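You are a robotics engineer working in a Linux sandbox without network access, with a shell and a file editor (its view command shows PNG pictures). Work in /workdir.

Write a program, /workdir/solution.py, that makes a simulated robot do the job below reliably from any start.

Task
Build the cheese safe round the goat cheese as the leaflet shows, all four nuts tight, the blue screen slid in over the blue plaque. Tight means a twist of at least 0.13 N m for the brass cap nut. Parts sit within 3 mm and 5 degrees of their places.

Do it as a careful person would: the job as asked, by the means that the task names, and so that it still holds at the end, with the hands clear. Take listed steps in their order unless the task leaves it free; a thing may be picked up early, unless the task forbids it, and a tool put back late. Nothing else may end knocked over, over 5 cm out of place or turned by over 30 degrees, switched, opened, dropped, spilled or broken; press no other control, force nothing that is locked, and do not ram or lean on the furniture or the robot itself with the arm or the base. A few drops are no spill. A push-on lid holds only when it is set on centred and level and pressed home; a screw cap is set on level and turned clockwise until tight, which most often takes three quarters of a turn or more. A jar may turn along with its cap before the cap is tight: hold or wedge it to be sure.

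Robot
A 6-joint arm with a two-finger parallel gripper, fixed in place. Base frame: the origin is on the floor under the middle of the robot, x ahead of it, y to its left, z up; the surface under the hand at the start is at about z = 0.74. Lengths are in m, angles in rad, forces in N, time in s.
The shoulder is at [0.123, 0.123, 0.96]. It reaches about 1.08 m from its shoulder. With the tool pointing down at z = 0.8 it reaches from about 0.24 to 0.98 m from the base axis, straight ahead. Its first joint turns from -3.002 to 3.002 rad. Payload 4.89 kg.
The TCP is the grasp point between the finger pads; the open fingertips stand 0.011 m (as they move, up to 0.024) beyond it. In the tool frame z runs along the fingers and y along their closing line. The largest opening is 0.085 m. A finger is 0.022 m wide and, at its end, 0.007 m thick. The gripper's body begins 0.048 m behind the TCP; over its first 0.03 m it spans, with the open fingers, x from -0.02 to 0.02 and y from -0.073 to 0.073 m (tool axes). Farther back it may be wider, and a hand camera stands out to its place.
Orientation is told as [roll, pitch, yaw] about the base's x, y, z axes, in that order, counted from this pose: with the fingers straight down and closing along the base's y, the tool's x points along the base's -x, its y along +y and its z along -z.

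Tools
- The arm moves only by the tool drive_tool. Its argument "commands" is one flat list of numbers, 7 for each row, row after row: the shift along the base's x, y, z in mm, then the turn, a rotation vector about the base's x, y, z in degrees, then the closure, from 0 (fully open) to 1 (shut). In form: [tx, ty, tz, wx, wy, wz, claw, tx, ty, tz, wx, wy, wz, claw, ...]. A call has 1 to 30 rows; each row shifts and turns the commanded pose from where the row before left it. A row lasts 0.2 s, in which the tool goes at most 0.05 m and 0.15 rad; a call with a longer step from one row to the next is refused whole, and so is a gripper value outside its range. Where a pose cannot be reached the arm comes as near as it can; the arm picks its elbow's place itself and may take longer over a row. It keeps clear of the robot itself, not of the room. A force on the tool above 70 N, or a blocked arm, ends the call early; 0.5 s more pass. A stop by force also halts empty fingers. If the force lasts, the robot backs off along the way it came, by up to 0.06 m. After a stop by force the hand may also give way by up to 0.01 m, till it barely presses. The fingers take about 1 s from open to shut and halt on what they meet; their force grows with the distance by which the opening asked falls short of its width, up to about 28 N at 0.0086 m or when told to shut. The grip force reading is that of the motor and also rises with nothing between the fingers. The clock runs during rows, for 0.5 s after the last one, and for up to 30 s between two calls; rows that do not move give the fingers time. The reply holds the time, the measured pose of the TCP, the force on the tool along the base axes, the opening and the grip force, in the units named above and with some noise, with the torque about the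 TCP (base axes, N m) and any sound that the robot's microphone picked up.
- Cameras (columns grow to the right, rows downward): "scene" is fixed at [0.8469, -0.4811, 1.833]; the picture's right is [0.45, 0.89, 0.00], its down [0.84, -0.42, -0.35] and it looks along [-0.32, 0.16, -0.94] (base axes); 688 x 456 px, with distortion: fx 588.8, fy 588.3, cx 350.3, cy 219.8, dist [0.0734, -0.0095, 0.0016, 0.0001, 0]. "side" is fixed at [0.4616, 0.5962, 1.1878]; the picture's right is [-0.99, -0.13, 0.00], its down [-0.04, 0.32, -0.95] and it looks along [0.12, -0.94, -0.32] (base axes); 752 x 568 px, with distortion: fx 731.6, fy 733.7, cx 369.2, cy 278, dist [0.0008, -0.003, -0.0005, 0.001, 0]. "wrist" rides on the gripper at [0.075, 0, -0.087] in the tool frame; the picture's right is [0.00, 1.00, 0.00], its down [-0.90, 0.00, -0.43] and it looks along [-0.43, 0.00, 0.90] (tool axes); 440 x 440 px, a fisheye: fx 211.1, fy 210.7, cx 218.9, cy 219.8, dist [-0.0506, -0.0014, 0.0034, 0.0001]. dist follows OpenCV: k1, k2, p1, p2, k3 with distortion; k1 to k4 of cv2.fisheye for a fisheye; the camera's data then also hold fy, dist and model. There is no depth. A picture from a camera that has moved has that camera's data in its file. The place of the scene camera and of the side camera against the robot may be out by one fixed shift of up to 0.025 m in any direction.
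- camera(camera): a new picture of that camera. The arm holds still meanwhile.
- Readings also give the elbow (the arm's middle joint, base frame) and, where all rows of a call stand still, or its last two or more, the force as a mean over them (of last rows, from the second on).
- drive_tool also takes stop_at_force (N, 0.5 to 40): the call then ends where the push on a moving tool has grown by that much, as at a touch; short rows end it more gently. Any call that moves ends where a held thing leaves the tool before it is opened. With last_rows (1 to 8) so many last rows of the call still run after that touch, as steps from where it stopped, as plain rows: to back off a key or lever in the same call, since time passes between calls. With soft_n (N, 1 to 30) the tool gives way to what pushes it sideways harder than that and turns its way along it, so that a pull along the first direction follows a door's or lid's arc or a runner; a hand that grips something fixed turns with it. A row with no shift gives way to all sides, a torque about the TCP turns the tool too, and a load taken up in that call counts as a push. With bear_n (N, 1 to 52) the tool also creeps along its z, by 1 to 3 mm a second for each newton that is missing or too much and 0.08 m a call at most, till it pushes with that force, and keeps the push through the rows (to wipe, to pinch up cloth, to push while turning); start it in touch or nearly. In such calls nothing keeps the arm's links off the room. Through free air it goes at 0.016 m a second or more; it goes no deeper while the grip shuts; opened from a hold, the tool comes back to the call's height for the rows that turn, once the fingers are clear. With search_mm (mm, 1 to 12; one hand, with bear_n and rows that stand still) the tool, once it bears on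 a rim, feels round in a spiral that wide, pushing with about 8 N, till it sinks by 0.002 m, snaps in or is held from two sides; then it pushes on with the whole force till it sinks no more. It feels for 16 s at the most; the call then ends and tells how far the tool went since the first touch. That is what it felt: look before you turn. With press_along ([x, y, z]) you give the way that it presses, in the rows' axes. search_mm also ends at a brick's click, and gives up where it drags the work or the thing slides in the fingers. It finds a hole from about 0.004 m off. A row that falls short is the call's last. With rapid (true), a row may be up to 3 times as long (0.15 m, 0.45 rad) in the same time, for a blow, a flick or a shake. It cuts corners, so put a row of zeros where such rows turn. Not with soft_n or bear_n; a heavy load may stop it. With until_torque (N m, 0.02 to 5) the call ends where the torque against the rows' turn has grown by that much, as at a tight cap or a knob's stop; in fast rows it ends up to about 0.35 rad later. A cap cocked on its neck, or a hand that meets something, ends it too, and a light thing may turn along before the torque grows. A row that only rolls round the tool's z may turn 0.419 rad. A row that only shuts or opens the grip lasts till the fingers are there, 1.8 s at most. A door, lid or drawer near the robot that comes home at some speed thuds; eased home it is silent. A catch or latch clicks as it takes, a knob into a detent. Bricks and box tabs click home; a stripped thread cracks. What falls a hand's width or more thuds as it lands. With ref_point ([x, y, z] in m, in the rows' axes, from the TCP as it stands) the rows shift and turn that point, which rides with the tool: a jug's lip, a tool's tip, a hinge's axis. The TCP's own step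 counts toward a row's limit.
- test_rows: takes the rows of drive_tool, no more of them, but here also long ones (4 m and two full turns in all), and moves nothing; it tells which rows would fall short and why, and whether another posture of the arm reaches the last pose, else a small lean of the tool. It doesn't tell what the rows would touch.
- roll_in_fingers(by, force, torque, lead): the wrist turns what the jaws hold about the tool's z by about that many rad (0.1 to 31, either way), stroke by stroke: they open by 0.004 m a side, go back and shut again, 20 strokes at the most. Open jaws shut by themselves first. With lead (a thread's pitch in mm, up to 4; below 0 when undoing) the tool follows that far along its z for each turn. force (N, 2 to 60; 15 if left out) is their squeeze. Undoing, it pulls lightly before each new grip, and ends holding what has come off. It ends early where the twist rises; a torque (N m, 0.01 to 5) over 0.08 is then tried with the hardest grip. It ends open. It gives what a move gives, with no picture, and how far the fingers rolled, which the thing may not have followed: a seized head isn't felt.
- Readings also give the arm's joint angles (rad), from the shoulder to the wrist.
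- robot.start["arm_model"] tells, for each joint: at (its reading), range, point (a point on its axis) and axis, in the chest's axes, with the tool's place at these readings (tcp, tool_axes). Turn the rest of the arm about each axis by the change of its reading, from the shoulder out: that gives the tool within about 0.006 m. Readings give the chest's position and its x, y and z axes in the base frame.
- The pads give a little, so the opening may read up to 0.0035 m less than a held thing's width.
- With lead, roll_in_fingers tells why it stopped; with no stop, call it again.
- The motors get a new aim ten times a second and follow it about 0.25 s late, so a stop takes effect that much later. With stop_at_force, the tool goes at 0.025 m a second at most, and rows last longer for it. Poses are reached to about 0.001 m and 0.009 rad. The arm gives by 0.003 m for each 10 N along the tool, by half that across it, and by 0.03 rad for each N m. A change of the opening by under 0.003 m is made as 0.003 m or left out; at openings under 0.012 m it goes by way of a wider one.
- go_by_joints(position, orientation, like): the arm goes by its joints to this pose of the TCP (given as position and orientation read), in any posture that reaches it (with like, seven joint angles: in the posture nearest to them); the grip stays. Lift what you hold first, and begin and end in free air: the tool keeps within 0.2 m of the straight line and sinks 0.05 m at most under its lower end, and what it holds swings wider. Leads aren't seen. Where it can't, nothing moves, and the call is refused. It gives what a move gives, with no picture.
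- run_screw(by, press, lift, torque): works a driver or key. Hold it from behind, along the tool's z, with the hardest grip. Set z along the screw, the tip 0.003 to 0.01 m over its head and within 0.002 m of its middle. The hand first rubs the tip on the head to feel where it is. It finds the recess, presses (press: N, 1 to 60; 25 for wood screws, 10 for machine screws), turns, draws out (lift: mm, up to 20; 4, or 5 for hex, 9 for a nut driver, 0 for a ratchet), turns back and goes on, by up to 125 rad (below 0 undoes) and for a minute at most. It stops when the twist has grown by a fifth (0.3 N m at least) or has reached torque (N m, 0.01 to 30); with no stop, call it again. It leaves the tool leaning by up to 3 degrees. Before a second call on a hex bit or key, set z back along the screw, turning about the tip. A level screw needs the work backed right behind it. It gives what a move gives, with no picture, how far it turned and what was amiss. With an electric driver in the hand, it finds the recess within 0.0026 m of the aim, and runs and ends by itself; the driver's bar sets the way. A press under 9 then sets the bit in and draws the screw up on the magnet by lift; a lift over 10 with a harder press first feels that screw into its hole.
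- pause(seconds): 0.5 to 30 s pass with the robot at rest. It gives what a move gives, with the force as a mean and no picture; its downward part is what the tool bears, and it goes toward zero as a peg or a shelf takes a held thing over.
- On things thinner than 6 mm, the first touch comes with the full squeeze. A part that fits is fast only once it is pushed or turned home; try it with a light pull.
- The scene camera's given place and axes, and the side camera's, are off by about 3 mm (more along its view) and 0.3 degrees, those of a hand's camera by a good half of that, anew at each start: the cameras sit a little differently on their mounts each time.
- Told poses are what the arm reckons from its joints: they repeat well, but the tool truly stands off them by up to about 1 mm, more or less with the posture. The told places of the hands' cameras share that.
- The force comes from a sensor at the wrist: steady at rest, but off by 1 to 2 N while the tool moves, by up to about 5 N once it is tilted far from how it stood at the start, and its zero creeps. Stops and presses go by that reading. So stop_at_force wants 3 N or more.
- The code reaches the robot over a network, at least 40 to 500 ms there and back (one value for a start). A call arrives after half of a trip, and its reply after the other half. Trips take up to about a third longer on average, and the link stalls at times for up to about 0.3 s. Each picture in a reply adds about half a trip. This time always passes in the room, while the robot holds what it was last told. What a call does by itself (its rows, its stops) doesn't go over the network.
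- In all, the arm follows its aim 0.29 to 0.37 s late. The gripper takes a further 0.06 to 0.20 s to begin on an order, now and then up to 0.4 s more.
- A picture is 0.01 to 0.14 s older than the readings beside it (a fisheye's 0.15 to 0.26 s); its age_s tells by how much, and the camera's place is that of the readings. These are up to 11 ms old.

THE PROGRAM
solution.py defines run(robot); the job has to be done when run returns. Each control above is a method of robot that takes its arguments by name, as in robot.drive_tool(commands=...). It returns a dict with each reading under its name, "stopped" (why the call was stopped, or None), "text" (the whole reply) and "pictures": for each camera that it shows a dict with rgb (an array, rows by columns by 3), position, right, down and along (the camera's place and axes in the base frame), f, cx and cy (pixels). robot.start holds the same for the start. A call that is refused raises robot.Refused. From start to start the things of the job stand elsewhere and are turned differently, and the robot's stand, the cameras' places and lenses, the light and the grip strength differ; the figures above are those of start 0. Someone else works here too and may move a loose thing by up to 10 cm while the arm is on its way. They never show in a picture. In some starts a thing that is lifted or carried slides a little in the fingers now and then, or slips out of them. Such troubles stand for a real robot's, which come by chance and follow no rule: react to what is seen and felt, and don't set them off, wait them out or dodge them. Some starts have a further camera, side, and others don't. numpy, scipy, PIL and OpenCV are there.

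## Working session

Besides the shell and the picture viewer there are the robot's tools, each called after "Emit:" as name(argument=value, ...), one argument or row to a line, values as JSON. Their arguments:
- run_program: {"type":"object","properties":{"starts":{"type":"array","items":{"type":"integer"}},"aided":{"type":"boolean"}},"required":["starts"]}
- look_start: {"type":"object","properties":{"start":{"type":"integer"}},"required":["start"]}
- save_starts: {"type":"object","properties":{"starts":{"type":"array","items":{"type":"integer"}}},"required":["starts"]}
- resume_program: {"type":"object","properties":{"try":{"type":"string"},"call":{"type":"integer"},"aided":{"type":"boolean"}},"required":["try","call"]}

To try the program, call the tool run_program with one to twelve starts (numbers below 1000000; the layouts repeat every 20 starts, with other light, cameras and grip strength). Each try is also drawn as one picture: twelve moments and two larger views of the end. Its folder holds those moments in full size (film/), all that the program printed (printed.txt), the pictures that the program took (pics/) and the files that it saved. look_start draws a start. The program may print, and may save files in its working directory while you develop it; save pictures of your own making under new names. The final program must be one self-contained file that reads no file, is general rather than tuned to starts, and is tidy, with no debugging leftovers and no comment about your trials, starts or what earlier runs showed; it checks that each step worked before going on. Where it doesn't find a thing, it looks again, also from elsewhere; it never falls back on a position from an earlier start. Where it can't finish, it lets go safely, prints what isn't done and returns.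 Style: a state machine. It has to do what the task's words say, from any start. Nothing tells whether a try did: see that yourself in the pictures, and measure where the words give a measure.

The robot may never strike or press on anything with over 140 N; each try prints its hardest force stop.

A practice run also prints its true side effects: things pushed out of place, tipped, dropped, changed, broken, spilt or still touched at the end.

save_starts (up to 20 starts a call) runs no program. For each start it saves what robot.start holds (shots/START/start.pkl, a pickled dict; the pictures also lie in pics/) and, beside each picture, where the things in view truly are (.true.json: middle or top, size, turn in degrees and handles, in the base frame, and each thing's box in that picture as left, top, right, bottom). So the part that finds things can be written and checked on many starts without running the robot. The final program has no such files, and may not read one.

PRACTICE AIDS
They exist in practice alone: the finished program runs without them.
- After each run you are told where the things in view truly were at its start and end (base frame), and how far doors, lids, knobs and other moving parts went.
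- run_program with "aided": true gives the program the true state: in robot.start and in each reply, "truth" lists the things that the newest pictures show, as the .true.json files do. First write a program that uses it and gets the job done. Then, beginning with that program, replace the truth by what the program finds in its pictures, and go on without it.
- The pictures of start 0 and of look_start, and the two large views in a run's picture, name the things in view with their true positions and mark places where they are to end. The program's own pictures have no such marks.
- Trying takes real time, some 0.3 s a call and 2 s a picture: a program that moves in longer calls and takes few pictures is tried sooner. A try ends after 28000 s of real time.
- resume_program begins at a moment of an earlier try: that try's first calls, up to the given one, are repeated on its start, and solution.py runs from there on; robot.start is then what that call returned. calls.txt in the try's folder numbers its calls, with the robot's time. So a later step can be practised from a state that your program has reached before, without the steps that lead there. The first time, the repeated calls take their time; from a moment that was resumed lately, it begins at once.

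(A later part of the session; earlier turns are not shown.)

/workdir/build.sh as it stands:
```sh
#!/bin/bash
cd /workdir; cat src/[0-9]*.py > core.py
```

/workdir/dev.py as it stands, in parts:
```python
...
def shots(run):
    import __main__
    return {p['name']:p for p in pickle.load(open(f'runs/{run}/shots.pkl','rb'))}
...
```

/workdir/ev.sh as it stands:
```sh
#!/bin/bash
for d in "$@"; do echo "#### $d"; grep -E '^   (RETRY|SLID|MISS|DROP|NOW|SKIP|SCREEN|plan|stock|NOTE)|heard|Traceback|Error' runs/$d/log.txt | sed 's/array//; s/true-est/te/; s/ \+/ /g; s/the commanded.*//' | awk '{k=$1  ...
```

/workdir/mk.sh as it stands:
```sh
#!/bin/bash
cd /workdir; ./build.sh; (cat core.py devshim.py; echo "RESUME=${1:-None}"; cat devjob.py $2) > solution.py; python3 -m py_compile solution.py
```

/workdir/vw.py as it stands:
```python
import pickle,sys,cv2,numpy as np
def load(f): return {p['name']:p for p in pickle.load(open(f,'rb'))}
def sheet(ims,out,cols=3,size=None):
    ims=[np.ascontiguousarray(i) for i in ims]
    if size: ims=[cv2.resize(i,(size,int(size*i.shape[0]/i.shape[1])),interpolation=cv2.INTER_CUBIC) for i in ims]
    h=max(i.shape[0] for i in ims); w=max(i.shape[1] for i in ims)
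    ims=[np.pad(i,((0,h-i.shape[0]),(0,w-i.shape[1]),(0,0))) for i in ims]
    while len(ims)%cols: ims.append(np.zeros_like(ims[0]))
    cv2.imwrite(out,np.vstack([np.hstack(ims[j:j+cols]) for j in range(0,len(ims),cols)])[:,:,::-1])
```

View /workdir/runs/037_start18/film.png

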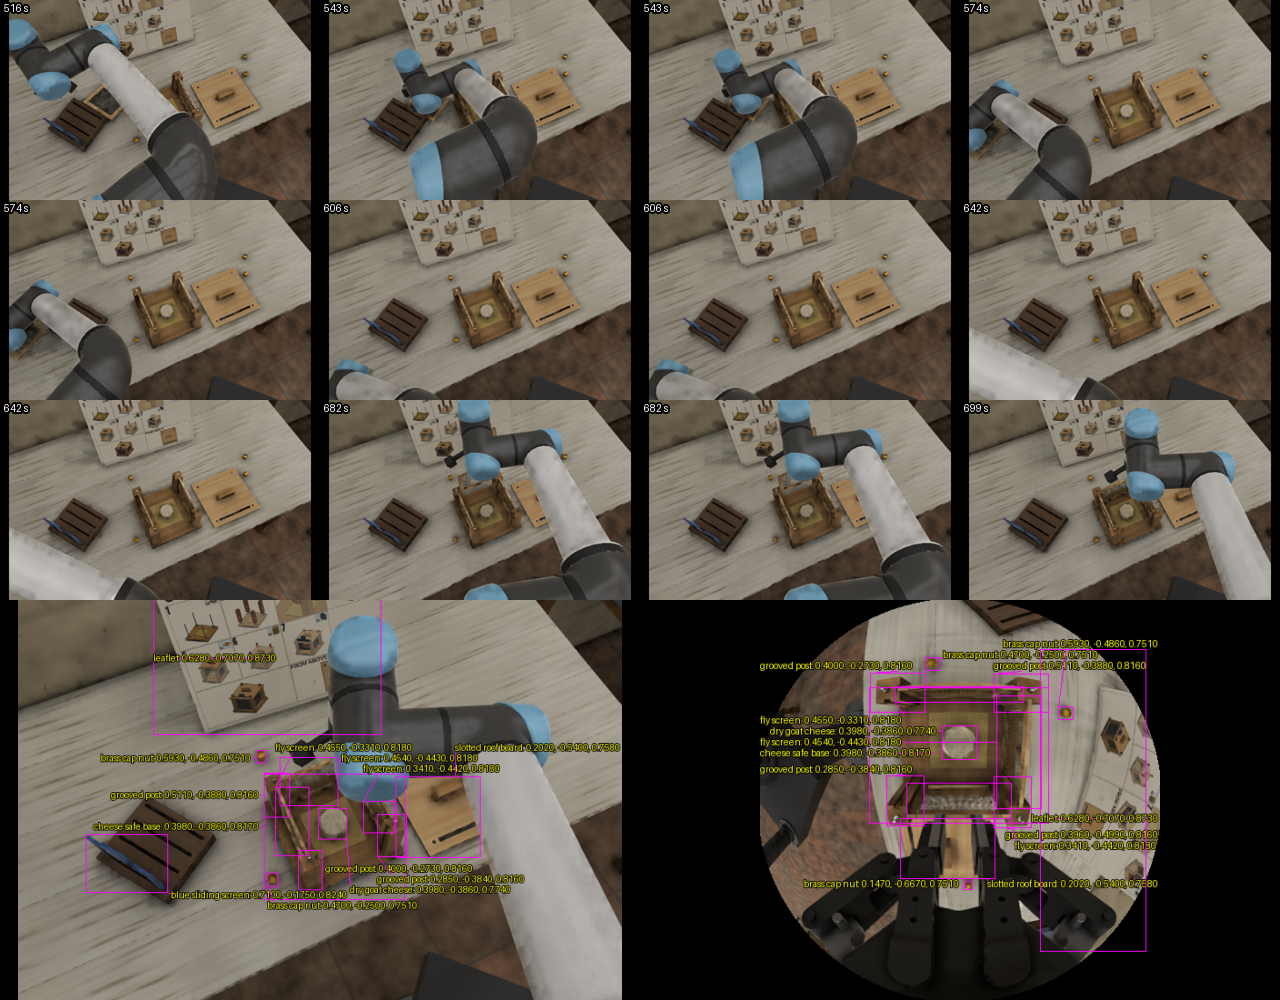

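```bash
cd /workdir; echo "INJECT={('fly screen',0):None,('fly screen',2):None,('blue screen',0):None}; PATIENCE=40" > x6.py; ./mk.sh None x6.py
```

```text
(no output)
```

Emit:
run_program(
  starts=[203,208,210,207,215,205],
  aided=true,
)

```text
start 203: the program ran to its end; ended at 2008 s after 642 calls; force stops 0; side effects: none; picture: runs/038_start203/film.png
truly, at the start (base frame, m): cheese safe base middle [0.481, -0.003, 0.817], turned -93.0 degrees; grooved post middle [0.673, -0.045, 0.802], turned 141.0 degrees; grooved post middle [0.555, 0.239, 0.802], turned -99.0 degrees; grooved post middle [0.522, 0.173, 0.802], turned -6.0 degrees; grooved post middle [0.696, 0.372, 0.802], turned -70.0 degrees; fly screen middle [0.457, 0.301, 0.805], turned 2.0 degrees; fly screen middle [0.456, 0.339, 0.805], turned 2.0 degrees; fly screen middle [0.455, 0.377, 0.805], turned 2.0 degrees; blue sliding screen middle [0.454, 0.415, 0.824], turned 2.0 degrees; slotted roof board middle [0.406, -0.256, 0.758], turned -179.0 degrees; dry goat cheese middle [0.482, -0.462, 0.756], turned -138.0 degrees; brass cap nut middle [0.613, -0.363, 0.751], turned 114.0 degrees; brass cap nut middle [0.631, -0.095, 0.751], turned -140.0 degrees; brass cap nut middle [0.597, -0.234, 0.751], turned -81.0 degrees; brass cap nut middle [0.671, -0.518, 0.751], turned 127.0 degrees
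truly, at the end (base frame, m): cheese safe base middle [0.48, -0.002, 0.817], turned -93.0 degrees; grooved post middle [0.556, -0.086, 0.816], turned 88.0 degrees; grooved post middle [0.564, 0.074, 0.816], turned 176.0 degrees; grooved post middle [0.396, -0.077, 0.816], turned -3.0 degrees; grooved post middle [0.404, 0.083, 0.816], turned -93.0 degrees; fly screen middle [0.485, 0.078, 0.818], turned -3.0 degrees; fly screen middle [0.476, -0.081, 0.818], turned -3.0 degrees; fly screen middle [0.559, -0.007, 0.818], turned -93.0 degrees; blue sliding screen middle [0.331, 0.212, 0.743], turned -97.0 degrees; slotted roof board middle [0.48, -0.003, 0.896], turned -93.0 degrees; dry goat cheese middle [0.48, -0.002, 0.774], turned -97.0 degrees; brass cap nut middle [0.404, 0.083, 0.898], turned 121.0 degrees; brass cap nut middle [0.396, -0.077, 0.898], turned -13.0 degrees; brass cap nut middle [0.564, 0.074, 0.898], turned -66.0 degrees; brass cap nut middle [0.556, -0.086, 0.898], turned 150.0 degrees; screen holder middle [0.455, 0.362, 0.756], turned -91.0 degrees
fly screen: injected drop
fly screen: it has to be gripped anew
fly screen: injected drop
nut: it has moved
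blue screen: injected drop
blue screen: it is not where it was
blue screen: it has to be dragged to the edge of the table
blue screen: it has to be dragged to the edge of the table
blue screen: it has to be dragged to the edge of the table
blue screen: it has to be dragged to the edge of the table
blue screen: it has to be dragged to the edge of the table
blue screen: the hand cannot get at it
blue screen: the hand cannot get at it
blue screen: the hand cannot get at it
blue screen: the hand cannot get at it
blue screen: the hand cannot get at it
blue screen: the hand cannot get at it
blue screen: the hand cannot get at it
blue screen: the hand cannot get at it
blue screen: the hand cannot get at it
blue screen: the hand cannot get at it
blue screen: the hand cannot get at it
blue screen: the hand cannot get at it
blue screen: the hand cannot get at it
blue screen: the hand cannot get at it
blue screen: the hand cannot get at it
blue screen: the hand cannot get at it
blue screen: the hand cannot get at it
blue screen: the hand cannot get at it
blue screen: the hand cannot get at it
blue screen: the hand cannot get at it
blue screen: the hand cannot get at it
blue screen: the hand cannot get at it
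blue screen: the hand cannot get at it
blue screen: the hand cannot get at it
blue screen: the hand cannot get at it
blue screen: the hand cannot get at it
blue screen: the hand cannot get at it
blue screen: the hand cannot get at it
blue screen: the hand cannot get at it
blue screen: the hand cannot get at it
Not done: 1 x blue screen

start 208: the program ran to its end; ended at 1146 s after 543 calls; force stops 0; side effects: none; picture: runs/038_start208/film.png
truly, at the start (base frame, m): cheese safe base middle [0.432, 0.106, 0.817], turned -97.0 degrees; grooved post middle [0.362, -0.064, 0.802], turned 83.0 degrees; grooved post middle [0.612, 0.184, 0.802], turned 40.0 degrees; grooved post middle [0.641, 0.039, 0.802], turned -51.0 degrees; grooved post middle [0.456, 0.493, 0.802], turned -129.0 degrees; fly screen middle [0.547, 0.301, 0.805], turned -11.0 degrees; fly screen middle [0.554, 0.338, 0.805], turned -11.0 degrees; fly screen middle [0.561, 0.376, 0.805], turned -11.0 degrees; blue sliding screen middle [0.568, 0.413, 0.824], turned -11.0 degrees; slotted roof board middle [0.424, -0.264, 0.758], turned -84.0 degrees; dry goat cheese middle [0.382, -0.47, 0.756], turned 46.0 degrees; brass cap nut middle [0.643, -0.443, 0.751], turned -124.0 degrees; brass cap nut middle [0.508, -0.071, 0.751], turned -10.0 degrees; brass cap nut middle [0.563, -0.258, 0.751], turned 91.0 degrees; brass cap nut middle [0.608, -0.282, 0.751], turned 149.0 degrees
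truly, at the end (base frame, m): cheese safe base middle [0.432, 0.106, 0.817], turned -97.0 degrees; grooved post middle [0.343, 0.036, 0.816], turned -7.0 degrees; grooved post middle [0.503, 0.017, 0.816], turned 83.0 degrees; grooved post middle [0.362, 0.195, 0.816], turned -99.0 degrees; grooved post middle [0.52, 0.177, 0.816], turned 173.0 degrees; fly screen middle [0.41, 0.23, 0.795], turned -9.0 degrees; fly screen middle [0.424, 0.026, 0.818], turned -7.0 degrees; fly screen middle [0.441, 0.185, 0.818], turned 174.0 degrees; blue sliding screen middle [0.568, 0.413, 0.824], turned -11.0 degrees; slotted roof board middle [0.424, -0.264, 0.758], turned -84.0 degrees; dry goat cheese middle [0.431, 0.106, 0.774], turned 114.0 degrees; brass cap nut middle [0.643, -0.443, 0.751], turned -124.0 degrees; brass cap nut middle [0.508, -0.071, 0.751], turned -10.0 degrees; brass cap nut middle [0.563, -0.258, 0.751], turned 91.0 degrees; brass cap nut middle [0.608, -0.282, 0.751], turned 149.0 degrees; screen holder middle [0.558, 0.357, 0.756], turned -101.0 degrees
post: it has to be gripped anew
fly screen: injected drop
fly screen: it is not where it was
fly screen: it is not where it was
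fly screen: it is not where it was
  return _methods._mean(a, axis=axis, dtype=dtype,
  ret = ret.dtype.type(ret / rcount)
fly screen: the fingers missed it
fly screen: it is not where it was
fly screen: it is not where it was
fly screen: it is not where it was
fly screen: it has to be gripped anew
fly screen: none is seen
fly screen: it is not where it was
fly screen: it has to be dragged to the edge of the table
fly screen: it has to be dragged to the edge of the table
fly screen: it has to be dragged to the edge of the table
fly screen: it is not where it was
fly screen: it is not where it was
fly screen: the hand cannot get at it
fly screen: it has to be dragged to the edge of the table
fly screen: it is not where it was
fly screen: it has to be dragged to the edge of the table
fly screen: it is not where it was
fly screen: it is not where it was
Not done: 1 x fly screen, 1 x roof, 4 x nut, 1 x blue screen

start 210: the program ran to its end; ended at 802 s after 373 calls; force stops 0; side effects: none; picture: runs/038_start210/film.png
truly, at the start (base frame, m): cheese safe base middle [0.423, 0.179, 0.817], turned 83.0 degrees; grooved post middle [0.423, 0.476, 0.802], turned 125.0 degrees; grooved post middle [0.519, 0.417, 0.802], turned -81.0 degrees; grooved post middle [0.606, 0.142, 0.802], turned 151.0 degrees; grooved post middle [0.351, 0.381, 0.802], turned -3.0 degrees; fly screen middle [0.601, 0.481, 0.805], turned -6.0 degrees; fly screen middle [0.605, 0.519, 0.805], turned -6.0 degrees; fly screen middle [0.609, 0.557, 0.805], turned -6.0 degrees; blue sliding screen middle [0.613, 0.594, 0.824], turned -6.0 degrees; slotted roof board middle [0.417, -0.07, 0.758], turned -82.0 degrees; dry goat cheese middle [0.39, -0.323, 0.756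], turned -139.0 degrees; brass cap nut middle [0.621, 0.016, 0.751], turned 42.0 degrees; brass cap nut middle [0.747, -0.217, 0.751], turned -132.0 degrees; brass cap nut middle [0.549, -0.311, 0.751], turned 31.0 degrees; brass cap nut middle [0.578, 0.082, 0.751], turned -39.0 degrees; leaflet middle [0.817, 0.072, 0.873], turned -101.0 degrees
truly, at the end (base frame, m): cheese safe base middle [0.42, 0.178, 0.817], turned 82.0 degrees; grooved post middle [0.488, 0.088, 0.816], turned 82.0 degrees; grooved post middle [0.351, 0.268, 0.816], turned -98.0 degrees; grooved post middle [0.51, 0.246, 0.816], turned 172.0 degrees; grooved post middle [0.33, 0.11, 0.816], turned -8.0 degrees; fly screen middle [0.683, 0.404, 0.761], turned -90.0 degrees; fly screen middle [0.605, 0.519, 0.805], turned -6.0 degrees; fly screen middle [0.609, 0.557, 0.805], turned -6.0 degrees; blue sliding screen middle [0.613, 0.594, 0.824], turned -6.0 degrees; slotted roof board middle [0.417, -0.07, 0.758], turned -82.0 degrees; dry goat cheese middle [0.419, 0.178, 0.774], turned -71.0 degrees; brass cap nut middle [0.621, 0.016, 0.751], turned 42.0 degrees; brass cap nut middle [0.747, -0.217, 0.751], turned -132.0 degrees; brass cap nut middle [0.549, -0.311, 0.751], turned 31.0 degrees; brass cap nut middle [0.578, 0.082, 0.751], turned -39.0 degrees; screen holder middle [0.607, 0.538, 0.756], turned -96.0 degrees
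fly screen: stopped in row 7: the held thing left the tool; the commanded pose is now the measured one
fly screen: injected drop
fly screen: it is not where it was
fly screen: the hand cannot get at it
fly screen: it is not where it was
  return _methods._mean(a, axis=axis, dtype=dtype,
  ret = ret.dtype.type(ret / rcount)
fly screen: the hand cannot get at it
fly screen: it is not where it was
fly screen: the hand cannot get at it
fly screen: it is not where it was
fly screen: the hand cannot get at it
fly screen: it is not where it was
fly screen: the hand cannot get at it
fly screen: it is not where it was
fly screen: the hand cannot get at it
fly screen: it is not where it was
Not done: 3 x fly screen, 1 x roof, 4 x nut, 1 x blue screen

start 207: the program ran to its end; ended at 968 s after 487 calls; force stops 0; side effects: none; picture: runs/038_start207/film.png
truly, at the start (base frame, m): cheese safe base middle [0.492, -0.486, 0.817], turned -133.0 degrees; grooved post middle [0.791, -0.462, 0.802], turned 154.0 degrees; grooved post middle [0.608, -0.3, 0.802], turned -72.0 degrees; grooved post middle [0.618, -0.62, 0.802], turned 125.0 degrees; grooved post middle [0.662, -0.376, 0.802], turned 70.0 degrees; fly screen middle [0.706, -0.211, 0.805], turned -66.0 degrees; fly screen middle [0.74, -0.196, 0.805], turned -66.0 degrees; fly screen middle [0.775, -0.18, 0.805], turned -66.0 degrees; blue sliding screen middle [0.81, -0.165, 0.824], turned -66.0 degrees; slotted roof board middle [0.287, -0.676, 0.758], turned -141.0 degrees; dry goat cheese middle [0.158, -0.831, 0.756], turned 121.0 degrees; brass cap nut middle [0.644, -0.58, 0.751], turned -121.0 degrees; brass cap nut middle [0.57, -0.657, 0.751], turned 98.0 degrees; brass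 cap nut middle [0.398, -0.785, 0.751], turned 44.0 degrees; brass cap nut middle [0.503, -0.714, 0.751], turned 31.0 degrees; screen holder middle [0.758, -0.188, 0.756], turned -156.0 degrees
truly, at the end (base frame, m): cheese safe base middle [0.491, -0.484, 0.817], turned -133.0 degrees; grooved post middle [0.487, -0.37, 0.816], turned -133.0 degrees; grooved post middle [0.377, -0.487, 0.816], turned -43.0 degrees; grooved post middle [0.604, -0.481, 0.816], turned 137.0 degrees; grooved post middle [0.494, -0.597, 0.816], turned 47.0 degrees; fly screen middle [0.545, -0.425, 0.818], turned -44.0 degrees; fly screen middle [0.435, -0.541, 0.818], turned -44.0 degrees; fly screen middle [0.66, -0.242, 0.762], turned -66.0 degrees; blue sliding screen middle [0.81, -0.165, 0.824], turned -66.0 degrees; slotted roof board middle [0.287, -0.676, 0.758], turned -141.0 degrees; dry goat cheese middle [0.491, -0.483, 0.774], turned 151.0 degrees; brass cap nut middle [0.644, -0.58, 0.751], turned -121.0 degrees; brass cap nut middle [0.57, -0.657, 0.751], turned 98.0 degrees; brass cap nut middle [0.398, -0.785, 0.751], turned 44.0 degrees; brass cap nut middle [0.503, -0.714, 0.751], turned 31.0 degrees; screen holder middle [0.758, -0.188, 0.756], turned -156.0 degrees
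fly screen: injected drop
fly screen: it has to be gripped anew
fly screen: stopped in row 7: the held thing left the tool; the commanded pose is now the measured one
fly screen: it is not where it was
fly screen: it is not where it was
fly screen: the fingers missed it
fly screen: it is not where it was
fly screen: the hand cannot get at it
fly screen: the hand cannot get at it
fly screen: the hand cannot get at it
fly screen: the hand cannot get at it
fly screen: the hand cannot get at it
fly screen: the hand cannot get at it
fly screen: the hand cannot get at it
fly screen: the hand cannot get at it
fly screen: the hand cannot get at it
fly screen: the hand cannot get at it
fly screen: the hand cannot get at it
fly screen: the hand cannot get at it
fly screen: the hand cannot get at it
fly screen: the hand cannot get at it
fly screen: the hand cannot get at it
fly screen: the hand cannot get at it
fly screen: the hand cannot get at it
fly screen: the hand cannot get at it
fly screen: the hand cannot get at it
fly screen: the hand cannot get at it
fly screen: the hand cannot get at it
fly screen: the hand cannot get at it
fly screen: the hand cannot get at it
Not done: 1 x fly screen, 1 x roof, 4 x nut, 1 x blue screen

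start 215: the program ran to its end; ended at 2186 s after 747 calls; force stops 0; side effects: cs screen2 on the floor; picture: runs/038_start215/film.png
truly, at the start (base frame, m): cheese safe base middle [0.36, -0.332, 0.817], turned 147.0 degrees; grooved post middle [0.487, -0.203, 0.802], turned -83.0 degrees; grooved post middle [0.619, -0.383, 0.802], turned -81.0 degrees; grooved post middle [0.433, -0.166, 0.802], turned -37.0 degrees; grooved post middle [0.723, -0.239, 0.802], turned 124.0 degrees; fly screen middle [0.54, -0.112, 0.805], turned -34.0 degrees; fly screen middle [0.561, -0.08, 0.805], turned -34.0 degrees; fly screen middle [0.582, -0.048, 0.805], turned -34.0 degrees; blue sliding screen middle [0.603, -0.017, 0.824], turned -34.0 degrees; slotted roof board middle [0.166, -0.519, 0.758], turned -115.0 degrees; dry goat cheese middle [0.123, -0.803, 0.756], turned -1.0 degrees; brass cap nut middle [0.048, -0.68, 0.751], turned 16.0 degrees; brass cap nut middle [0.495, -0.447, 0.751], turned -31.0 degrees; brass cap nut middle [-0.002, -0.654, 0.751], turned 123.0 degrees; brass cap nut middle [0.234, -0.797, 0.751], turned 115.0 degrees
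truly, at the end (base frame, m): cheese safe base middle [0.356, -0.329, 0.817], turned 147.0 degrees; grooved post middle [0.334, -0.218, 0.816], turned -123.0 degrees; grooved post middle [0.467, -0.305, 0.816], turned 147.0 degrees; grooved post middle [0.245, -0.352, 0.816], turned -33.0 degrees; grooved post middle [0.379, -0.439, 0.816], turned 56.0 degrees; fly screen middle [0.312, -0.396, 0.818], turned -33.0 degrees; fly screen middle [0.289, -0.285, 0.818], turned -123.0 degrees; fly screen middle [0.323, 0.065, 0.003], turned 49.0 degrees; blue sliding screen middle [0.581, -0.001, 0.851], turned -22.0 degrees; slotted roof board middle [0.356, -0.329, 0.896], turned 147.0 degrees; dry goat cheese middle [0.356, -0.328, 0.774], turned 40.0 degrees; brass cap nut middle [0.245, -0.351, 0.898], turned 56.0 degrees; brass cap nut middle [0.467, -0.306, 0.898], turned 55.0 degrees; brass cap nut middle [0.333, -0.218, 0.898], turned 136.0 degrees; brass cap nut middle [0.379, -0.439, 0.898], turned 128.0 degrees; screen holder middle [0.562, -0.044, 0.756], turned -112.0 degrees
fly screen: injected drop
fly screen: it is not where it was
  return _methods._mean(a, axis=axis, dtype=dtype,
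  ret = ret.dtype.type(ret / rcount)
fly screen: it has to be dragged to the edge of the table
fly screen: it has to be dragged to the edge of the table
fly screen: it has to be dragged to the edge of the table
fly screen: it has to be dragged to the edge of the table
fly screen: it has to be gripped anew
fly screen: injected drop
fly screen: it is not where it was
fly screen: stopped in row 1: the held thing left the tool; the commanded pose is now the measured one
fly screen: it is not where it was
fly screen: stopped in row 1: the held thing left the tool; the commanded pose is now the measured one
fly screen: it is not where it was
fly screen: stopped in row 1: the held thing left the tool; the commanded pose is now the measured one
fly screen: the fingers missed it
fly screen: it is not where it was
fly screen: none is seen
blue screen: injected drop
blue screen: it has moved
blue screen: it is not where it was
blue screen: it is not where it was
blue screen: it is not where it was
blue screen: it is not where it was
blue screen: it is not where it was
blue screen: it is not where it was
blue screen: it is not where it was
blue screen: it is not where it was
Not done: 1 x blue screen

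start 205: the program ran to its end; ended at 1281 s after 572 calls; force stops 0; side effects: none; picture: runs/038_start205/film.png
truly, at the start (base frame, m): cheese safe base middle [0.507, -0.387, 0.817], turned 131.0 degrees; grooved post middle [0.631, -0.29, 0.802], turned 116.0 degrees; grooved post middle [0.669, -0.499, 0.802], turned -132.0 degrees; grooved post middle [0.883, -0.216, 0.802], turned 47.0 degrees; grooved post middle [0.708, -0.295, 0.802], turned 80.0 degrees; fly screen middle [0.698, -0.16, 0.805], turned -21.0 degrees; fly screen middle [0.711, -0.124, 0.805], turned -21.0 degrees; fly screen middle [0.725, -0.089, 0.805], turned -21.0 degrees; blue sliding screen middle [0.738, -0.053, 0.824], turned -21.0 degrees; slotted roof board middle [0.352, -0.585, 0.758], turned -134.0 degrees; dry goat cheese middle [0.122, -0.713, 0.756], turned 175.0 degrees; brass cap nut middle [0.344, -0.301, 0.751], turned -90.0 degrees; brass cap nut middle [0.556, -0.605, 0.751], turned 113.0 degrees; brass cap nut middle [0.212, -0.524, 0.751], turned -26.0 degrees; brass cap nut middle [0.463, -0.667, 0.751], turned -50.0 degrees; screen holder middle [0.718, -0.106, 0.756], turned -111.0 degrees
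truly, at the end (base frame, m): cheese safe base middle [0.506, -0.386, 0.817], turned 132.0 degrees; grooved post middle [0.619, -0.393, 0.816], turned 131.0 degrees; grooved post middle [0.513, -0.273, 0.816], turned -138.0 degrees; grooved post middle [0.393, -0.379, 0.816], turned -49.0 degrees; grooved post middle [0.499, -0.499, 0.816], turned 42.0 degrees; fly screen middle [0.445, -0.44, 0.818], turned -49.0 degrees; fly screen middle [0.453, -0.326, 0.818], turned -138.0 degrees; fly screen middle [0.944, -0.349, 0.743], turned 140.0 degrees; blue sliding screen middle [0.737, -0.055, 0.824], turned -20.0 degrees; slotted roof board middle [0.352, -0.585, 0.758], turned -134.0 degrees; dry goat cheese middle [0.506, -0.387, 0.774], turned -143.0 degrees; brass cap nut middle [0.344, -0.301, 0.751], turned -90.0 degrees; brass cap nut middle [0.556, -0.605, 0.751], turned 113.0 degrees; brass cap nut middle [0.212, -0.524, 0.751], turned -26.0 degrees; brass cap nut middle [0.463, -0.667, 0.751], turned -50.0 degrees; leaflet middle [0.769, -0.591, 0.873], turned -134.0 degrees
fly screen: injected drop
fly screen: it is not where it was
fly screen: the fingers missed it
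fly screen: the fingers missed it
fly screen: it has to be dragged to the edge of the table
fly screen: it has to be dragged to the edge of the table
fly screen: stopped in row 3: the held thing left the tool; the commanded pose is now the measured one
fly screen: it is not where it was
fly screen: it has to be dragged to the edge of the table
fly screen: it has to be gripped anew
fly screen: injected drop
fly screen: it is not where it was
fly screen: the hand cannot get at it
fly screen: the hand cannot get at it
fly screen: the hand cannot get at it
fly screen: the hand cannot get at it
fly screen: the hand cannot get at it
fly screen: the hand cannot get at it
fly screen: the hand cannot get at it
fly screen: the hand cannot get at it
fly screen: the hand cannot get at it
fly screen: the hand cannot get at it
fly screen: the hand cannot get at it
fly screen: the hand cannot get at it
fly screen: the hand cannot get at it
fly screen: the hand cannot get at it
fly screen: the hand cannot get at it
fly screen: the hand cannot get at it
fly screen: the hand cannot get at it
fly screen: the hand cannot get at it
fly screen: the hand cannot get at it
fly screen: the hand cannot get at it
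fly screen: the hand cannot get at it
fly screen: the hand cannot get at it
fly screen: the hand cannot get at it
fly screen: the hand cannot get at it
fly screen: the hand cannot get at it
fly screen: the hand cannot get at it
fly screen: the hand cannot get at it
fly screen: the hand cannot get at it
fly screen: the hand cannot get at it
fly screen: the hand cannot get at it
fly screen: the hand cannot get at it
fly screen: the hand cannot get at it
fly screen: the hand cannot get at it
fly screen: the hand cannot get at it
Not done: 1 x fly screen, 1 x roof, 4 x nut, 1 x blue screen
```

```bash
cd /workdir; for n in 203 208 210; do W=175 ./ev.sh 038_start$n | grep -v "stock" | head -34; done
```

```text
#### 038_start203
 RETRY fly screen ALIGN -> RECOVER #175 injected drop
 DROP fly screen from [456.83 301.64 108.26] origin [457.11 301.18] base [480.76 -3.05] t 6.4
 NOW [([0.458, 0.301, 0.805], 0), ([0.456, 0.339, 0.805], 0)]
 plan fly screen hold x -44 lean 0 None
 RETRY fly screen LIFT -> PARK #235 it has to be gripped anew
 #246 drive 3 z 1063.7 F [-0.15, -1.0, -0.03] w 14.1 0.0 heard: thud
 RETRY fly screen ALIGN -> RECOVER #247 injected drop
 DROP fly screen from [459.42 317.4 204.76] origin [458.33 318.52] base [481.06 -3.26] t 7.4
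 NOW [([0.451, 0.317, 0.832], 0)]
 RETRY nut APPROACH -> LOCATE #382 it has moved
 #421 drive 3 z 1105.6 F [0.39, 0.21, -0.25] w 14.1 0.1 heard: thud
 RETRY blue screen ALIGN -> RECOVER #422 injected drop
 DROP blue screen from [474.71 345.46 208.7 ] origin [454.75 415.15] base [480.7 -2.2] t 7.9
 NOW [([0.431, 0.256, 0.767], 106)]
 RETRY blue screen LOCATE -> SURVEY #429 it is not where it was
 NOTE drag 14 [-323. -192. 67.] [-261. -342. -20.] tilt 107 te (([ 0.01, 0.1 , -0.08]), 106)
 RETRY blue screen DRAG -> LOCATE #441 it has to be dragged to the edge of the table
 NOTE drag 13 [-300. -224. 72.] [-261. -342. -20.] tilt 104 te (([0.07, 0.42, 0. ]), 103)
 RETRY blue screen DRAG -> LOCATE #447 it has to be dragged to the edge of the table
 NOTE drag 12 [-286. -236. 74.] [-261. -342. -20.] tilt 102 te (([0.11, 0.44, 0.09]), 102)
 RETRY blue screen DRAG -> LOCATE #453 it has to be dragged to the edge of the table
 NOTE drag 16 [-285. -210. 93.] [-261. -342. -20.] tilt 103 te (([-0.1 , 0.29, -0.31]), 103)
 RETRY blue screen DRAG -> LOCATE #459 it has to be dragged to the edge of the table
 NOTE drag 14 [-271. -241. 90.] [-261. -342. -20.] tilt 90 te (([-0.18, 0.74, 0.91]), 90)
 RETRY blue screen DRAG -> LOCATE #465 it has to be dragged to the edge of the table
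 NOTE drag 4 [-259. -280. -7.] [-261. -342. -20.] tilt 92 te (([-0.13, 0.78, 3.05]), 90)
 RETRY blue screen DRAG -> RECOVER #467 the hand cannot get at it
 NOTE drag 4 [-260. -280. -7.] [-261. -342. -20.] tilt 90 te (([-0.41, 0.11, 0.91]), 90)
 RETRY blue screen DRAG -> RECOVER #473 the hand cannot get at it
 NOTE drag 4 [-260. -280. -7.] [-261. -342. -20.] tilt 90 te (([-0.12, 0.18, 0.91]), 90)
 RETRY blue screen DRAG -> RECOVER #479 the hand cannot get at it
 NOTE drag 4 [-260. -280. -7.] [-261. -342. -20.] tilt 90 te (([-0.2 , 0.08, 0.91]), 90)
 RETRY blue screen DRAG -> RECOVER #485 the hand cannot get at it
#### 038_start208
 plan post hold x 0 lean 0 None
 RETRY post LIFT -> PARK #96 it has to be gripped anew
 #157 drive 3 z 1071.5 F [-0.18, 0.29, -0.83] w 14.0 0.0 heard: thud
 RETRY fly screen ALIGN -> RECOVER #158 injected drop
 DROP fly screen from [533.06 227.13 212.64] origin [546.62 300.59] base [432.73 105.91] t 7.2
 NOW [([0.409, 0.226, 0.796], 22)]
 RETRY fly screen LOCATE -> SURVEY #165 it is not where it was
 RETRY fly screen LOCATE -> SURVEY #173 it is not where it was
 RETRY fly screen LOCATE -> SURVEY #197 it is not where it was
 NOTE lying te [ -4.05 -19.12 -18.42] 22 -12.0 8
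 RETRY fly screen GRASP -> LOCATE #227 the fingers missed it
 RETRY fly screen LOCATE -> SURVEY #229 it is not where it was
 RETRY fly screen LOCATE -> SURVEY #253 it is not where it was
 RETRY fly screen LOCATE -> SURVEY #277 it is not where it was
 plan fly screen hold x -44 lean 0 None
 RETRY fly screen LIFT -> PARK #337 it has to be gripped anew
 RETRY fly screen CHOOSE -> SURVEY #362 none is seen
 RETRY fly screen LOCATE -> SURVEY #386 it is not where it was
 NOTE drag 12 [-225. -221. -101.] [-341. -342. -30.] tilt 22 te (([-0.57, 0.88, 0.11]), 22)
 RETRY fly screen DRAG -> LOCATE #414 it has to be dragged to the edge of the table
 NOTE drag 12 [-227. -220. -100.] [-341. -342. -30.] tilt 23 te (([-0.23, 0.56, -0.08]), 23)
 RETRY fly screen DRAG -> LOCATE #420 it has to be dragged to the edge of the table
 NOTE drag 12 [-228. -220. -99.] [-341. -342. -30.] tilt 23 te (([-0.31, 0.09, 0.62]), 23)
 RETRY fly screen DRAG -> LOCATE #426 it has to be dragged to the edge of the table
 RETRY fly screen LOCATE -> SURVEY #428 it is not where it was
 RETRY fly screen LOCATE -> SURVEY #452 it is not where it was
 NOTE drag 12 [-231. -224. -98.] [-341. -342. -30.] tilt 25 te (([ 3.68, -2.63, 28.5 ]), 23)
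 RETRY fly screen DRAG -> RECOVER #476 the hand cannot get at it
 NOTE drag 12 [-228. -220. -101.] [-341. -342. -30.] tilt 24 te (([-0.21, -0.08, 3.54]), 23)
 RETRY fly screen DRAG -> LOCATE #486 it has to be dragged to the edge of the table
 RETRY fly screen LOCATE -> SURVEY #488 it is not where it was
 NOTE drag 12 [-229. -220. -100.] [-341. -342. -30.] tilt 25 te (([ 0.14, -0.13, 2.25]), 25)
 RETRY fly screen DRAG -> LOCATE #516 it has to be dragged to the edge of the table
#### 038_start210
 SLID post INSERT #60 (-0.0 0.0 -2.4 | -0 1 0) True te (([-0.16, 0.21, -1.08]), 0)
 RETRY fly screen LIFT -> RECOVER #184 stopped in row 7: the held thing left the tool; 
 DROP fly screen from [600.39 481.42 38.5 ] origin [600.36 481.1 ] base [419.41 177.77] t 2.0
 NOW [([0.6, 0.481, 0.805], 0), ([0.605, 0.519, 0.805], 0)]
 #200 drive 3 z 1071.4 F [0.12, 0.5, -0.06] w 14.0 0.2 heard: thud
 RETRY fly screen ALIGN -> RECOVER #201 injected drop
 DROP fly screen from [534.74 260.41 211.72] origin [599.92 480.92] base [419.58 177.52] t 8.0
 NOW [([0.683, 0.404, 0.761], 90)]
 RETRY fly screen LOCATE -> SURVEY #208 it is not where it was
 NOTE drag 23 [-253. 54. -0.] [-261. -342. -20.] tilt 90 te (([-0.69, 0.02, 1.01]), 90)
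 RETRY fly screen DRAG -> RECOVER #216 the hand cannot get at it
 RETRY fly screen LOCATE -> SURVEY #222 it is not where it was
 NOTE drag 21 [-223. 55. -0.] [-261. -342. -20.] tilt 90 te (([-0.88, 29.52, 10.67]), 90)
 RETRY fly screen DRAG -> RECOVER #246 the hand cannot get at it
 RETRY fly screen LOCATE -> SURVEY #252 it is not where it was
 NOTE drag 22 [-260. 53. 1.] [-261. -342. -20.] tilt 89 te (([ 0.21, -7.38, -2.23]), 90)
 RETRY fly screen DRAG -> RECOVER #276 the hand cannot get at it
 RETRY fly screen LOCATE -> SURVEY #282 it is not where it was
 NOTE drag 23 [-259. 53. -0.] [-261. -342. -20.] tilt 89 te (([ 0.4 , -6. , -1.82]), 90)
 RETRY fly screen DRAG -> RECOVER #306 the hand cannot get at it
 RETRY fly screen LOCATE -> SURVEY #312 it is not where it was
 NOTE drag 21 [-225. 55. -0.] [-261. -342. -20.] tilt 90 te (([-0.93, 28.07, 10.97]), 90)
 RETRY fly screen DRAG -> RECOVER #336 the hand cannot get at it
 RETRY fly screen LOCATE -> SURVEY #342 it is not where it was
 NOTE drag 21 [-225. 54. 0.] [-261. -342. -20.] tilt 89 te (([-0.6 , 27.91, 10.88]), 90)
 RETRY fly screen DRAG -> RECOVER #366 the hand cannot get at it
 RETRY fly screen LOCATE -> SURVEY #372 it is not where it was
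```

```bash
cd /workdir; for n in 207 215 205; do W=175 ./ev.sh 038_start$n | grep -v "stock" | head -36; done; cat s1.py dev.py
```

```text
#### 038_start207
 SLID post ALIGN #152 (-0.1 -0.0 2.5 | 0 0 0) True te (([ 0.19, -0.13, -1.27]), 0)
 #205 drive 3 z 1060.9 F [-0.25, 0.16, -0.41] w 14.0 0.0 heard: thud
 RETRY fly screen ALIGN -> RECOVER #206 injected drop
 DROP fly screen from [ 704.87 -210.81 201.76] origin [ 705.08 -210.96] base [ 490.68 -483.49] t 5.8
 NOW [([0.705, -0.21, 0.805], 0), ([0.74, -0.196, 0.805], 0)]
 plan fly screen hold x -44 lean 0 None
 RETRY fly screen LIFT -> PARK #272 it has to be gripped anew
 RETRY fly screen LIFT -> RECOVER #280 stopped in row 7: the held thing left the tool; 
 DROP fly screen from [ 722.85 -203.37 64.98] origin [ 723.36 -203.48] base [ 490.58 -483.41] t 2.1
 NOW [([0.667, -0.23, 0.786], 79)]
 RETRY fly screen LOCATE -> SURVEY #288 it is not where it was
 RETRY fly screen LOCATE -> SURVEY #296 it is not where it was
 NOTE lying te [ 9.35 -1.33 -40.59] 110 -66.0 -65
 RETRY fly screen GRASP -> LOCATE #327 the fingers missed it
 RETRY fly screen LOCATE -> SURVEY #329 it is not where it was
 NOTE drag 35 [-295. -191. -111.] [ 59. -342. 20.] tilt 70 te (([0.33, 0.25, 0.25]), 110)
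 RETRY fly screen DRAG -> RECOVER #354 the hand cannot get at it
 NOTE drag 35 [-295. -191. -112.] [ 59. -342. 20.] tilt 70 te (([ 0.28, 0.42, -0.04]), 110)
 RETRY fly screen DRAG -> RECOVER #360 the hand cannot get at it
 NOTE drag 35 [-294. -191. -112.] [ 59. -342. 20.] tilt 70 te (([ 0.67, 0.64, -0.01]), 110)
 RETRY fly screen DRAG -> RECOVER #366 the hand cannot get at it
 NOTE drag 32 [-295. -191. -111.] [ 59. -342. 20.] tilt 70 te (([0.32, 0.2 , 0.15]), 110)
 RETRY fly screen DRAG -> RECOVER #372 the hand cannot get at it
 NOTE drag 32 [-295. -191. -112.] [ 59. -342. 20.] tilt 70 te (([0.15, 0.43, 0.67]), 110)
 RETRY fly screen DRAG -> RECOVER #378 the hand cannot get at it
 NOTE drag 35 [-295. -191. -111.] [ 59. -342. 20.] tilt 70 te (([ 0.18, 0.43, -0.13]), 110)
 RETRY fly screen DRAG -> RECOVER #384 the hand cannot get at it
 NOTE drag 35 [-295. -191. -111.] [ 59. -342. 20.] tilt 70 te (([ 0.28, 0.47, -0.06]), 110)
 RETRY fly screen DRAG -> RECOVER #390 the hand cannot get at it
 NOTE drag 32 [-295. -191. -111.] [ 59. -342. 20.] tilt 71 te (([0.16, 0.24, 0.65]), 110)
 RETRY fly screen DRAG -> RECOVER #396 the hand cannot get at it
 NOTE drag 35 [-295. -191. -111.] [ 59. -342. 20.] tilt 70 te (([ 0.02, 0.09, -0.49]), 110)
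 RETRY fly screen DRAG -> RECOVER #402 the hand cannot get at it
 NOTE drag 35 [-295. -191. -111.] [ 59. -342. 20.] tilt 70 te (([0.42, 0.35, 0.12]), 110)
 RETRY fly screen DRAG -> RECOVER #408 the hand cannot get at it
#### 038_start215
 #165 drive 3 z 1072.4 F [-0.8, 0.97, -0.51] w 14.1 0.1 heard: thud
 RETRY fly screen ALIGN -> RECOVER #166 injected drop
 DROP fly screen from [ 512.66 -183.31 213.6 ] origin [ 539.82 -111.63] base [ 359.31 -332.78] t 7.1
 NOW [([0.481, -0.227, 0.753], 81)]
 RETRY fly screen LOCATE -> SURVEY #173 it is not where it was
 NOTE drag 31 [-171. -207. -73.] [-541. -342. -30.] tilt 79 te (([ 26.53, -12.95, 1.19]), 81)
 RETRY fly screen DRAG -> LOCATE #185 it has to be dragged to the edge of the table
 NOTE drag 29 [-201. -145. -76.] [-541. -342. -30.] tilt 90 te (([ 0.13, 0.28, -0.04]), 90)
 RETRY fly screen DRAG -> LOCATE #192 it has to be dragged to the edge of the table
 NOTE drag 11 [-562. -141. -4.] [-541. -342. -20.] tilt 90 te (([-0.45, 0.31, -0.04]), 90)
 RETRY fly screen DRAG -> LOCATE #198 it has to be dragged to the edge of the table
 NOTE drag 3 [-541. -302. -19.] [-541. -342. -20.] tilt 90 te (([-0.22, 0.65, -0.04]), 90)
 RETRY fly screen DRAG -> LOCATE #204 it has to be dragged to the edge of the table
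 NOTE lying te [-0.11 0.13 -0.04] 90 25.0 -70
 plan fly screen hold x -44 lean 0 None
 RETRY fly screen LIFT -> PARK #261 it has to be gripped anew
 #272 drive 3 z 1071.6 F [-0.49, 0.75, -0.79] w 14.1 0.0 heard: thud
 RETRY fly screen ALIGN -> RECOVER #273 injected drop
 DROP fly screen from [ 548.33 -136.55 213.51] origin [555.59 -92.69] base [ 358.79 -333.04] t 7.4
 NOW [([0.316, -0.4, 0.818], 180), ([0.565, -0.268, 0.743], 90)]
 RETRY fly screen LOCATE -> SURVEY #280 it is not where it was
 NOTE drag 28 [-211. -91. -9.] [-541. -342. -20.] tilt 90 te (([-0.28, 0.31, -0.04]), 90)
 RETRY fly screen DRAG -> RECOVER #292 stopped in row 1: the held thing left the tool; 
 RETRY fly screen LOCATE -> SURVEY #298 it is not where it was
 NOTE drag 15 [-457. -66. 0.] [-541. -342. -20.] tilt 90 te (([ 0.47, 0.18, -0.04]), 90)
 RETRY fly screen DRAG -> RECOVER #326 stopped in row 1: the held thing left the tool; 
 RETRY fly screen LOCATE -> SURVEY #332 it is not where it was
 NOTE drag 3 [-544. -300. -18.] [-541. -342. -20.] tilt 90 te (([-0.23, 0.29, -0.04]), 90)
 RETRY fly screen DRAG -> RECOVER #361 stopped in row 1: the held thing left the tool; 
 #370 drive 15 6 z 743.8 F [-1.0, 0.1, 0.9] w 30.9 0.0 heard: thud, thud
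 NOTE lying te [ 0.28 0.74 -0.04] 90 25.0 29
 RETRY fly screen GRASP -> LOCATE #374 the fingers missed it
 RETRY fly screen LOCATE -> SURVEY #376 it is not where it was
 RETRY fly screen CHOOSE -> SURVEY #398 none is seen
 RETRY fly screen CHOOSE -> SURVEY #420 none is seen
#### 038_start205
 #190 drive 3 z 1072.1 F [0.44, 0.37, -0.02] w 14.1 0.0 heard: thud
 RETRY fly screen ALIGN -> RECOVER #191 injected drop
 DROP fly screen from [ 692.87 -170.24 213.55] origin [ 697.91 -160. ] base [ 505.75 -386.63] t 6.9
 NOW [([0.672, -0.133, 0.826], 28), ([0.712, -0.123, 0.805], 2)]
 RETRY fly screen LOCATE -> SURVEY #198 it is not where it was
 NOTE lying te [-0.43 1.22 -1.14] 28 -21.0 -21
 RETRY fly screen GRASP -> LOCATE #211 the fingers missed it
 NOTE lying te [-0.4 -0.13 -1.2 ] 30 -20.0 -21
 RETRY fly screen GRASP -> LOCATE #218 the fingers missed it
 NOTE drag 33 [-204. -174. -66.] [-541. -342. -10.] tilt 73 te (([0.19, 0.23, 0.2 ]), 73)
 RETRY fly screen DRAG -> LOCATE #224 it has to be dragged to the edge of the table
 NOTE drag 32 [-194. -169. -67.] [-541. -342. -10.] tilt 90 te (([0.53, 0.29, 0.35]), 90)
 RETRY fly screen DRAG -> LOCATE #231 it has to be dragged to the edge of the table
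 NOTE drag 13 [-479. -101. -40.] [-541. -342. -10.] tilt 90 te (([0.7 , 0.84, 0.35]), 90)
 RETRY fly screen DRAG -> RECOVER #237 stopped in row 3: the held thing left the tool; 
 RETRY fly screen LOCATE -> SURVEY #243 it is not where it was
 NOTE drag 4 [-517. -305. -10.] [-501. -342. -10.] tilt 90 te (([18.87, 13.09, -2.24]), 90)
 RETRY fly screen DRAG -> LOCATE #271 it has to be dragged to the edge of the table
 NOTE lying te [-0.06 0.53 0.35] 90 35.0 -70
 plan fly screen hold x -44 lean 0 None
 RETRY fly screen LIFT -> PARK #329 it has to be gripped anew
 #340 drive 3 z 1072.2 F [0.16, 0.25, -0.46] w 14.1 0.1 heard: thud, thud
 RETRY fly screen ALIGN -> RECOVER #341 injected drop
 DROP fly screen from [ 691.37 -200.02 213.6 ] origin [ 704.76 -142.92] base [ 505.51 -386.57] t 7.7
 NOW [([0.944, -0.349, 0.743], 90)]
 RETRY fly screen LOCATE -> SURVEY #348 it is not where it was
 NOTE drag 29 [-320. 136. 95.] [-541. -342. 30.] tilt 90 te (([0.43, 0.47, 0.35]), 90)
 RETRY fly screen DRAG -> RECOVER #373 the hand cannot get at it
 NOTE drag 29 [-320. 136. 95.] [-541. -342. 30.] tilt 90 te (([-0.09, 0.35, 0.35]), 90)
 RETRY fly screen DRAG -> RECOVER #379 the hand cannot get at it
 NOTE drag 29 [-319. 135. 94.] [-541. -342. 30.] tilt 90 te (([0.97, 0.84, 0.35]), 90)
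 RETRY fly screen DRAG -> RECOVER #385 the hand cannot get at it
 NOTE drag 29 [-320. 136. 95.] [-541. -342. 30.] tilt 90 te (([0.36, 0.61, 0.35]), 90)
 RETRY fly screen DRAG -> RECOVER #391 the hand cannot get at it
 NOTE drag 29 [-319. 136. 95.] [-541. -342. 30.] tilt 90 te (([0.37, 1.11, 0.35]), 90)
from dev import *
import sys
S=pickle.load(open(sys.argv[1]+'/shots.pkl','rb'))
if len(sys.argv)==2: print(' '.join(p['name']+':'+p['tag'].replace(' ','_')[-14:] for p in S)); sys.exit()
S={p['name']:p for p in S}
ims=[]
for a in sys.argv[3:]:
    n,*c=a.split(':'); im=S[n]['rgb']
    if c: x0,y0,x1,y1=map(int,c[0].split(',')); im=im[y0:y1,x0:x1]
    ims.append(im)
cols=int(sys.argv[2]); sheet(ims,'v/a.png',cols,1320//cols)
import pickle,cv2,numpy as np,time
from core import *
from vw import load,sheet
def overlay(view,items,scale=3,crop=None):
    im=np.clip(view.rgb*190,0,255).astype(np.uint8)
    im=cv2.resize(im,None,fx=scale,fy=scale,interpolation=cv2.INTER_CUBIC)
    allp=[]
    for shape,where in items:
        e=Edges(view,shape,where)
        if not len(e.points): continue
        px,n=e.lay(inverse(view.camera)@where); allp.append(px)
        for p in px: cv2.circle(im,tuple(np.round((p+0.5)*scale-0.5).astype(int).tolist()),1,(0,255,0),-1)
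    if crop and allp:
        p=np.vstack(allp); lo=np.maximum((p.min(0)-crop)*scale,0).astype(int); hi=((p.max(0)+crop)*scale).astype(int)
        im=im[lo[1]:hi[1],lo[0]:hi[0]]
    return im
def things(S):
    seen=[]
    for p in S.values():
        for x in p['read'].get('truth',[]):
            if not any(x['name']==y['name'] and np.linalg.norm(np.subtract(x['centre'],y['centre']))<0.003 for y in seen): seen.append(x)
    return seen
def tp(x,z=None): return level(x['centre'][0],x['centre'][1],x['foot_top_z'][0] if z is None else z,x['yaw']*DEG)
def shots(run):
    import __main__
    return {p['name']:p for p in pickle.load(open(f'runs/{run}/shots.pkl','rb'))}
def view_of(p): return View(p,p['tool'] if 'tool' in p else camera_of(p)@inverse(MOUNT),p['width'],p.get('mount',MOUNT),p.get('white'))
def six(m): return '(%.1f %.1f %.1f | %.1f %.1f %.1f)'%(*(m[:3,3]*1000),*(turn_of(m)*1000))
np.set_printoptions(suppress=True,linewidth=200,precision=2)
```

```bash
cd /workdir; cat > s2.py <<'E'
from dev import *
import sys
ims=[]
for a in sys.argv[2:]:
    r,n=a.split(':'); S=shots(r); k=min(S,key=lambda k:abs(int(k)-int(n))); im=np.ascontiguousarray(S[k]['rgb']).copy()
    cv2.putText(im,f'{r[-3:]}:{k}',(2,14),0,0.5,(255,255,0),1); ims.append(im)
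cols=int(sys.argv[1]); sheet(ims,'v/a.png',cols,1500//cols)
E
python3 s2.py 3 038_start203:467 038_start208:414 038_start208:165 038_start210:216 038_start207:354 038_start215:364
```

```text
(no output)
```

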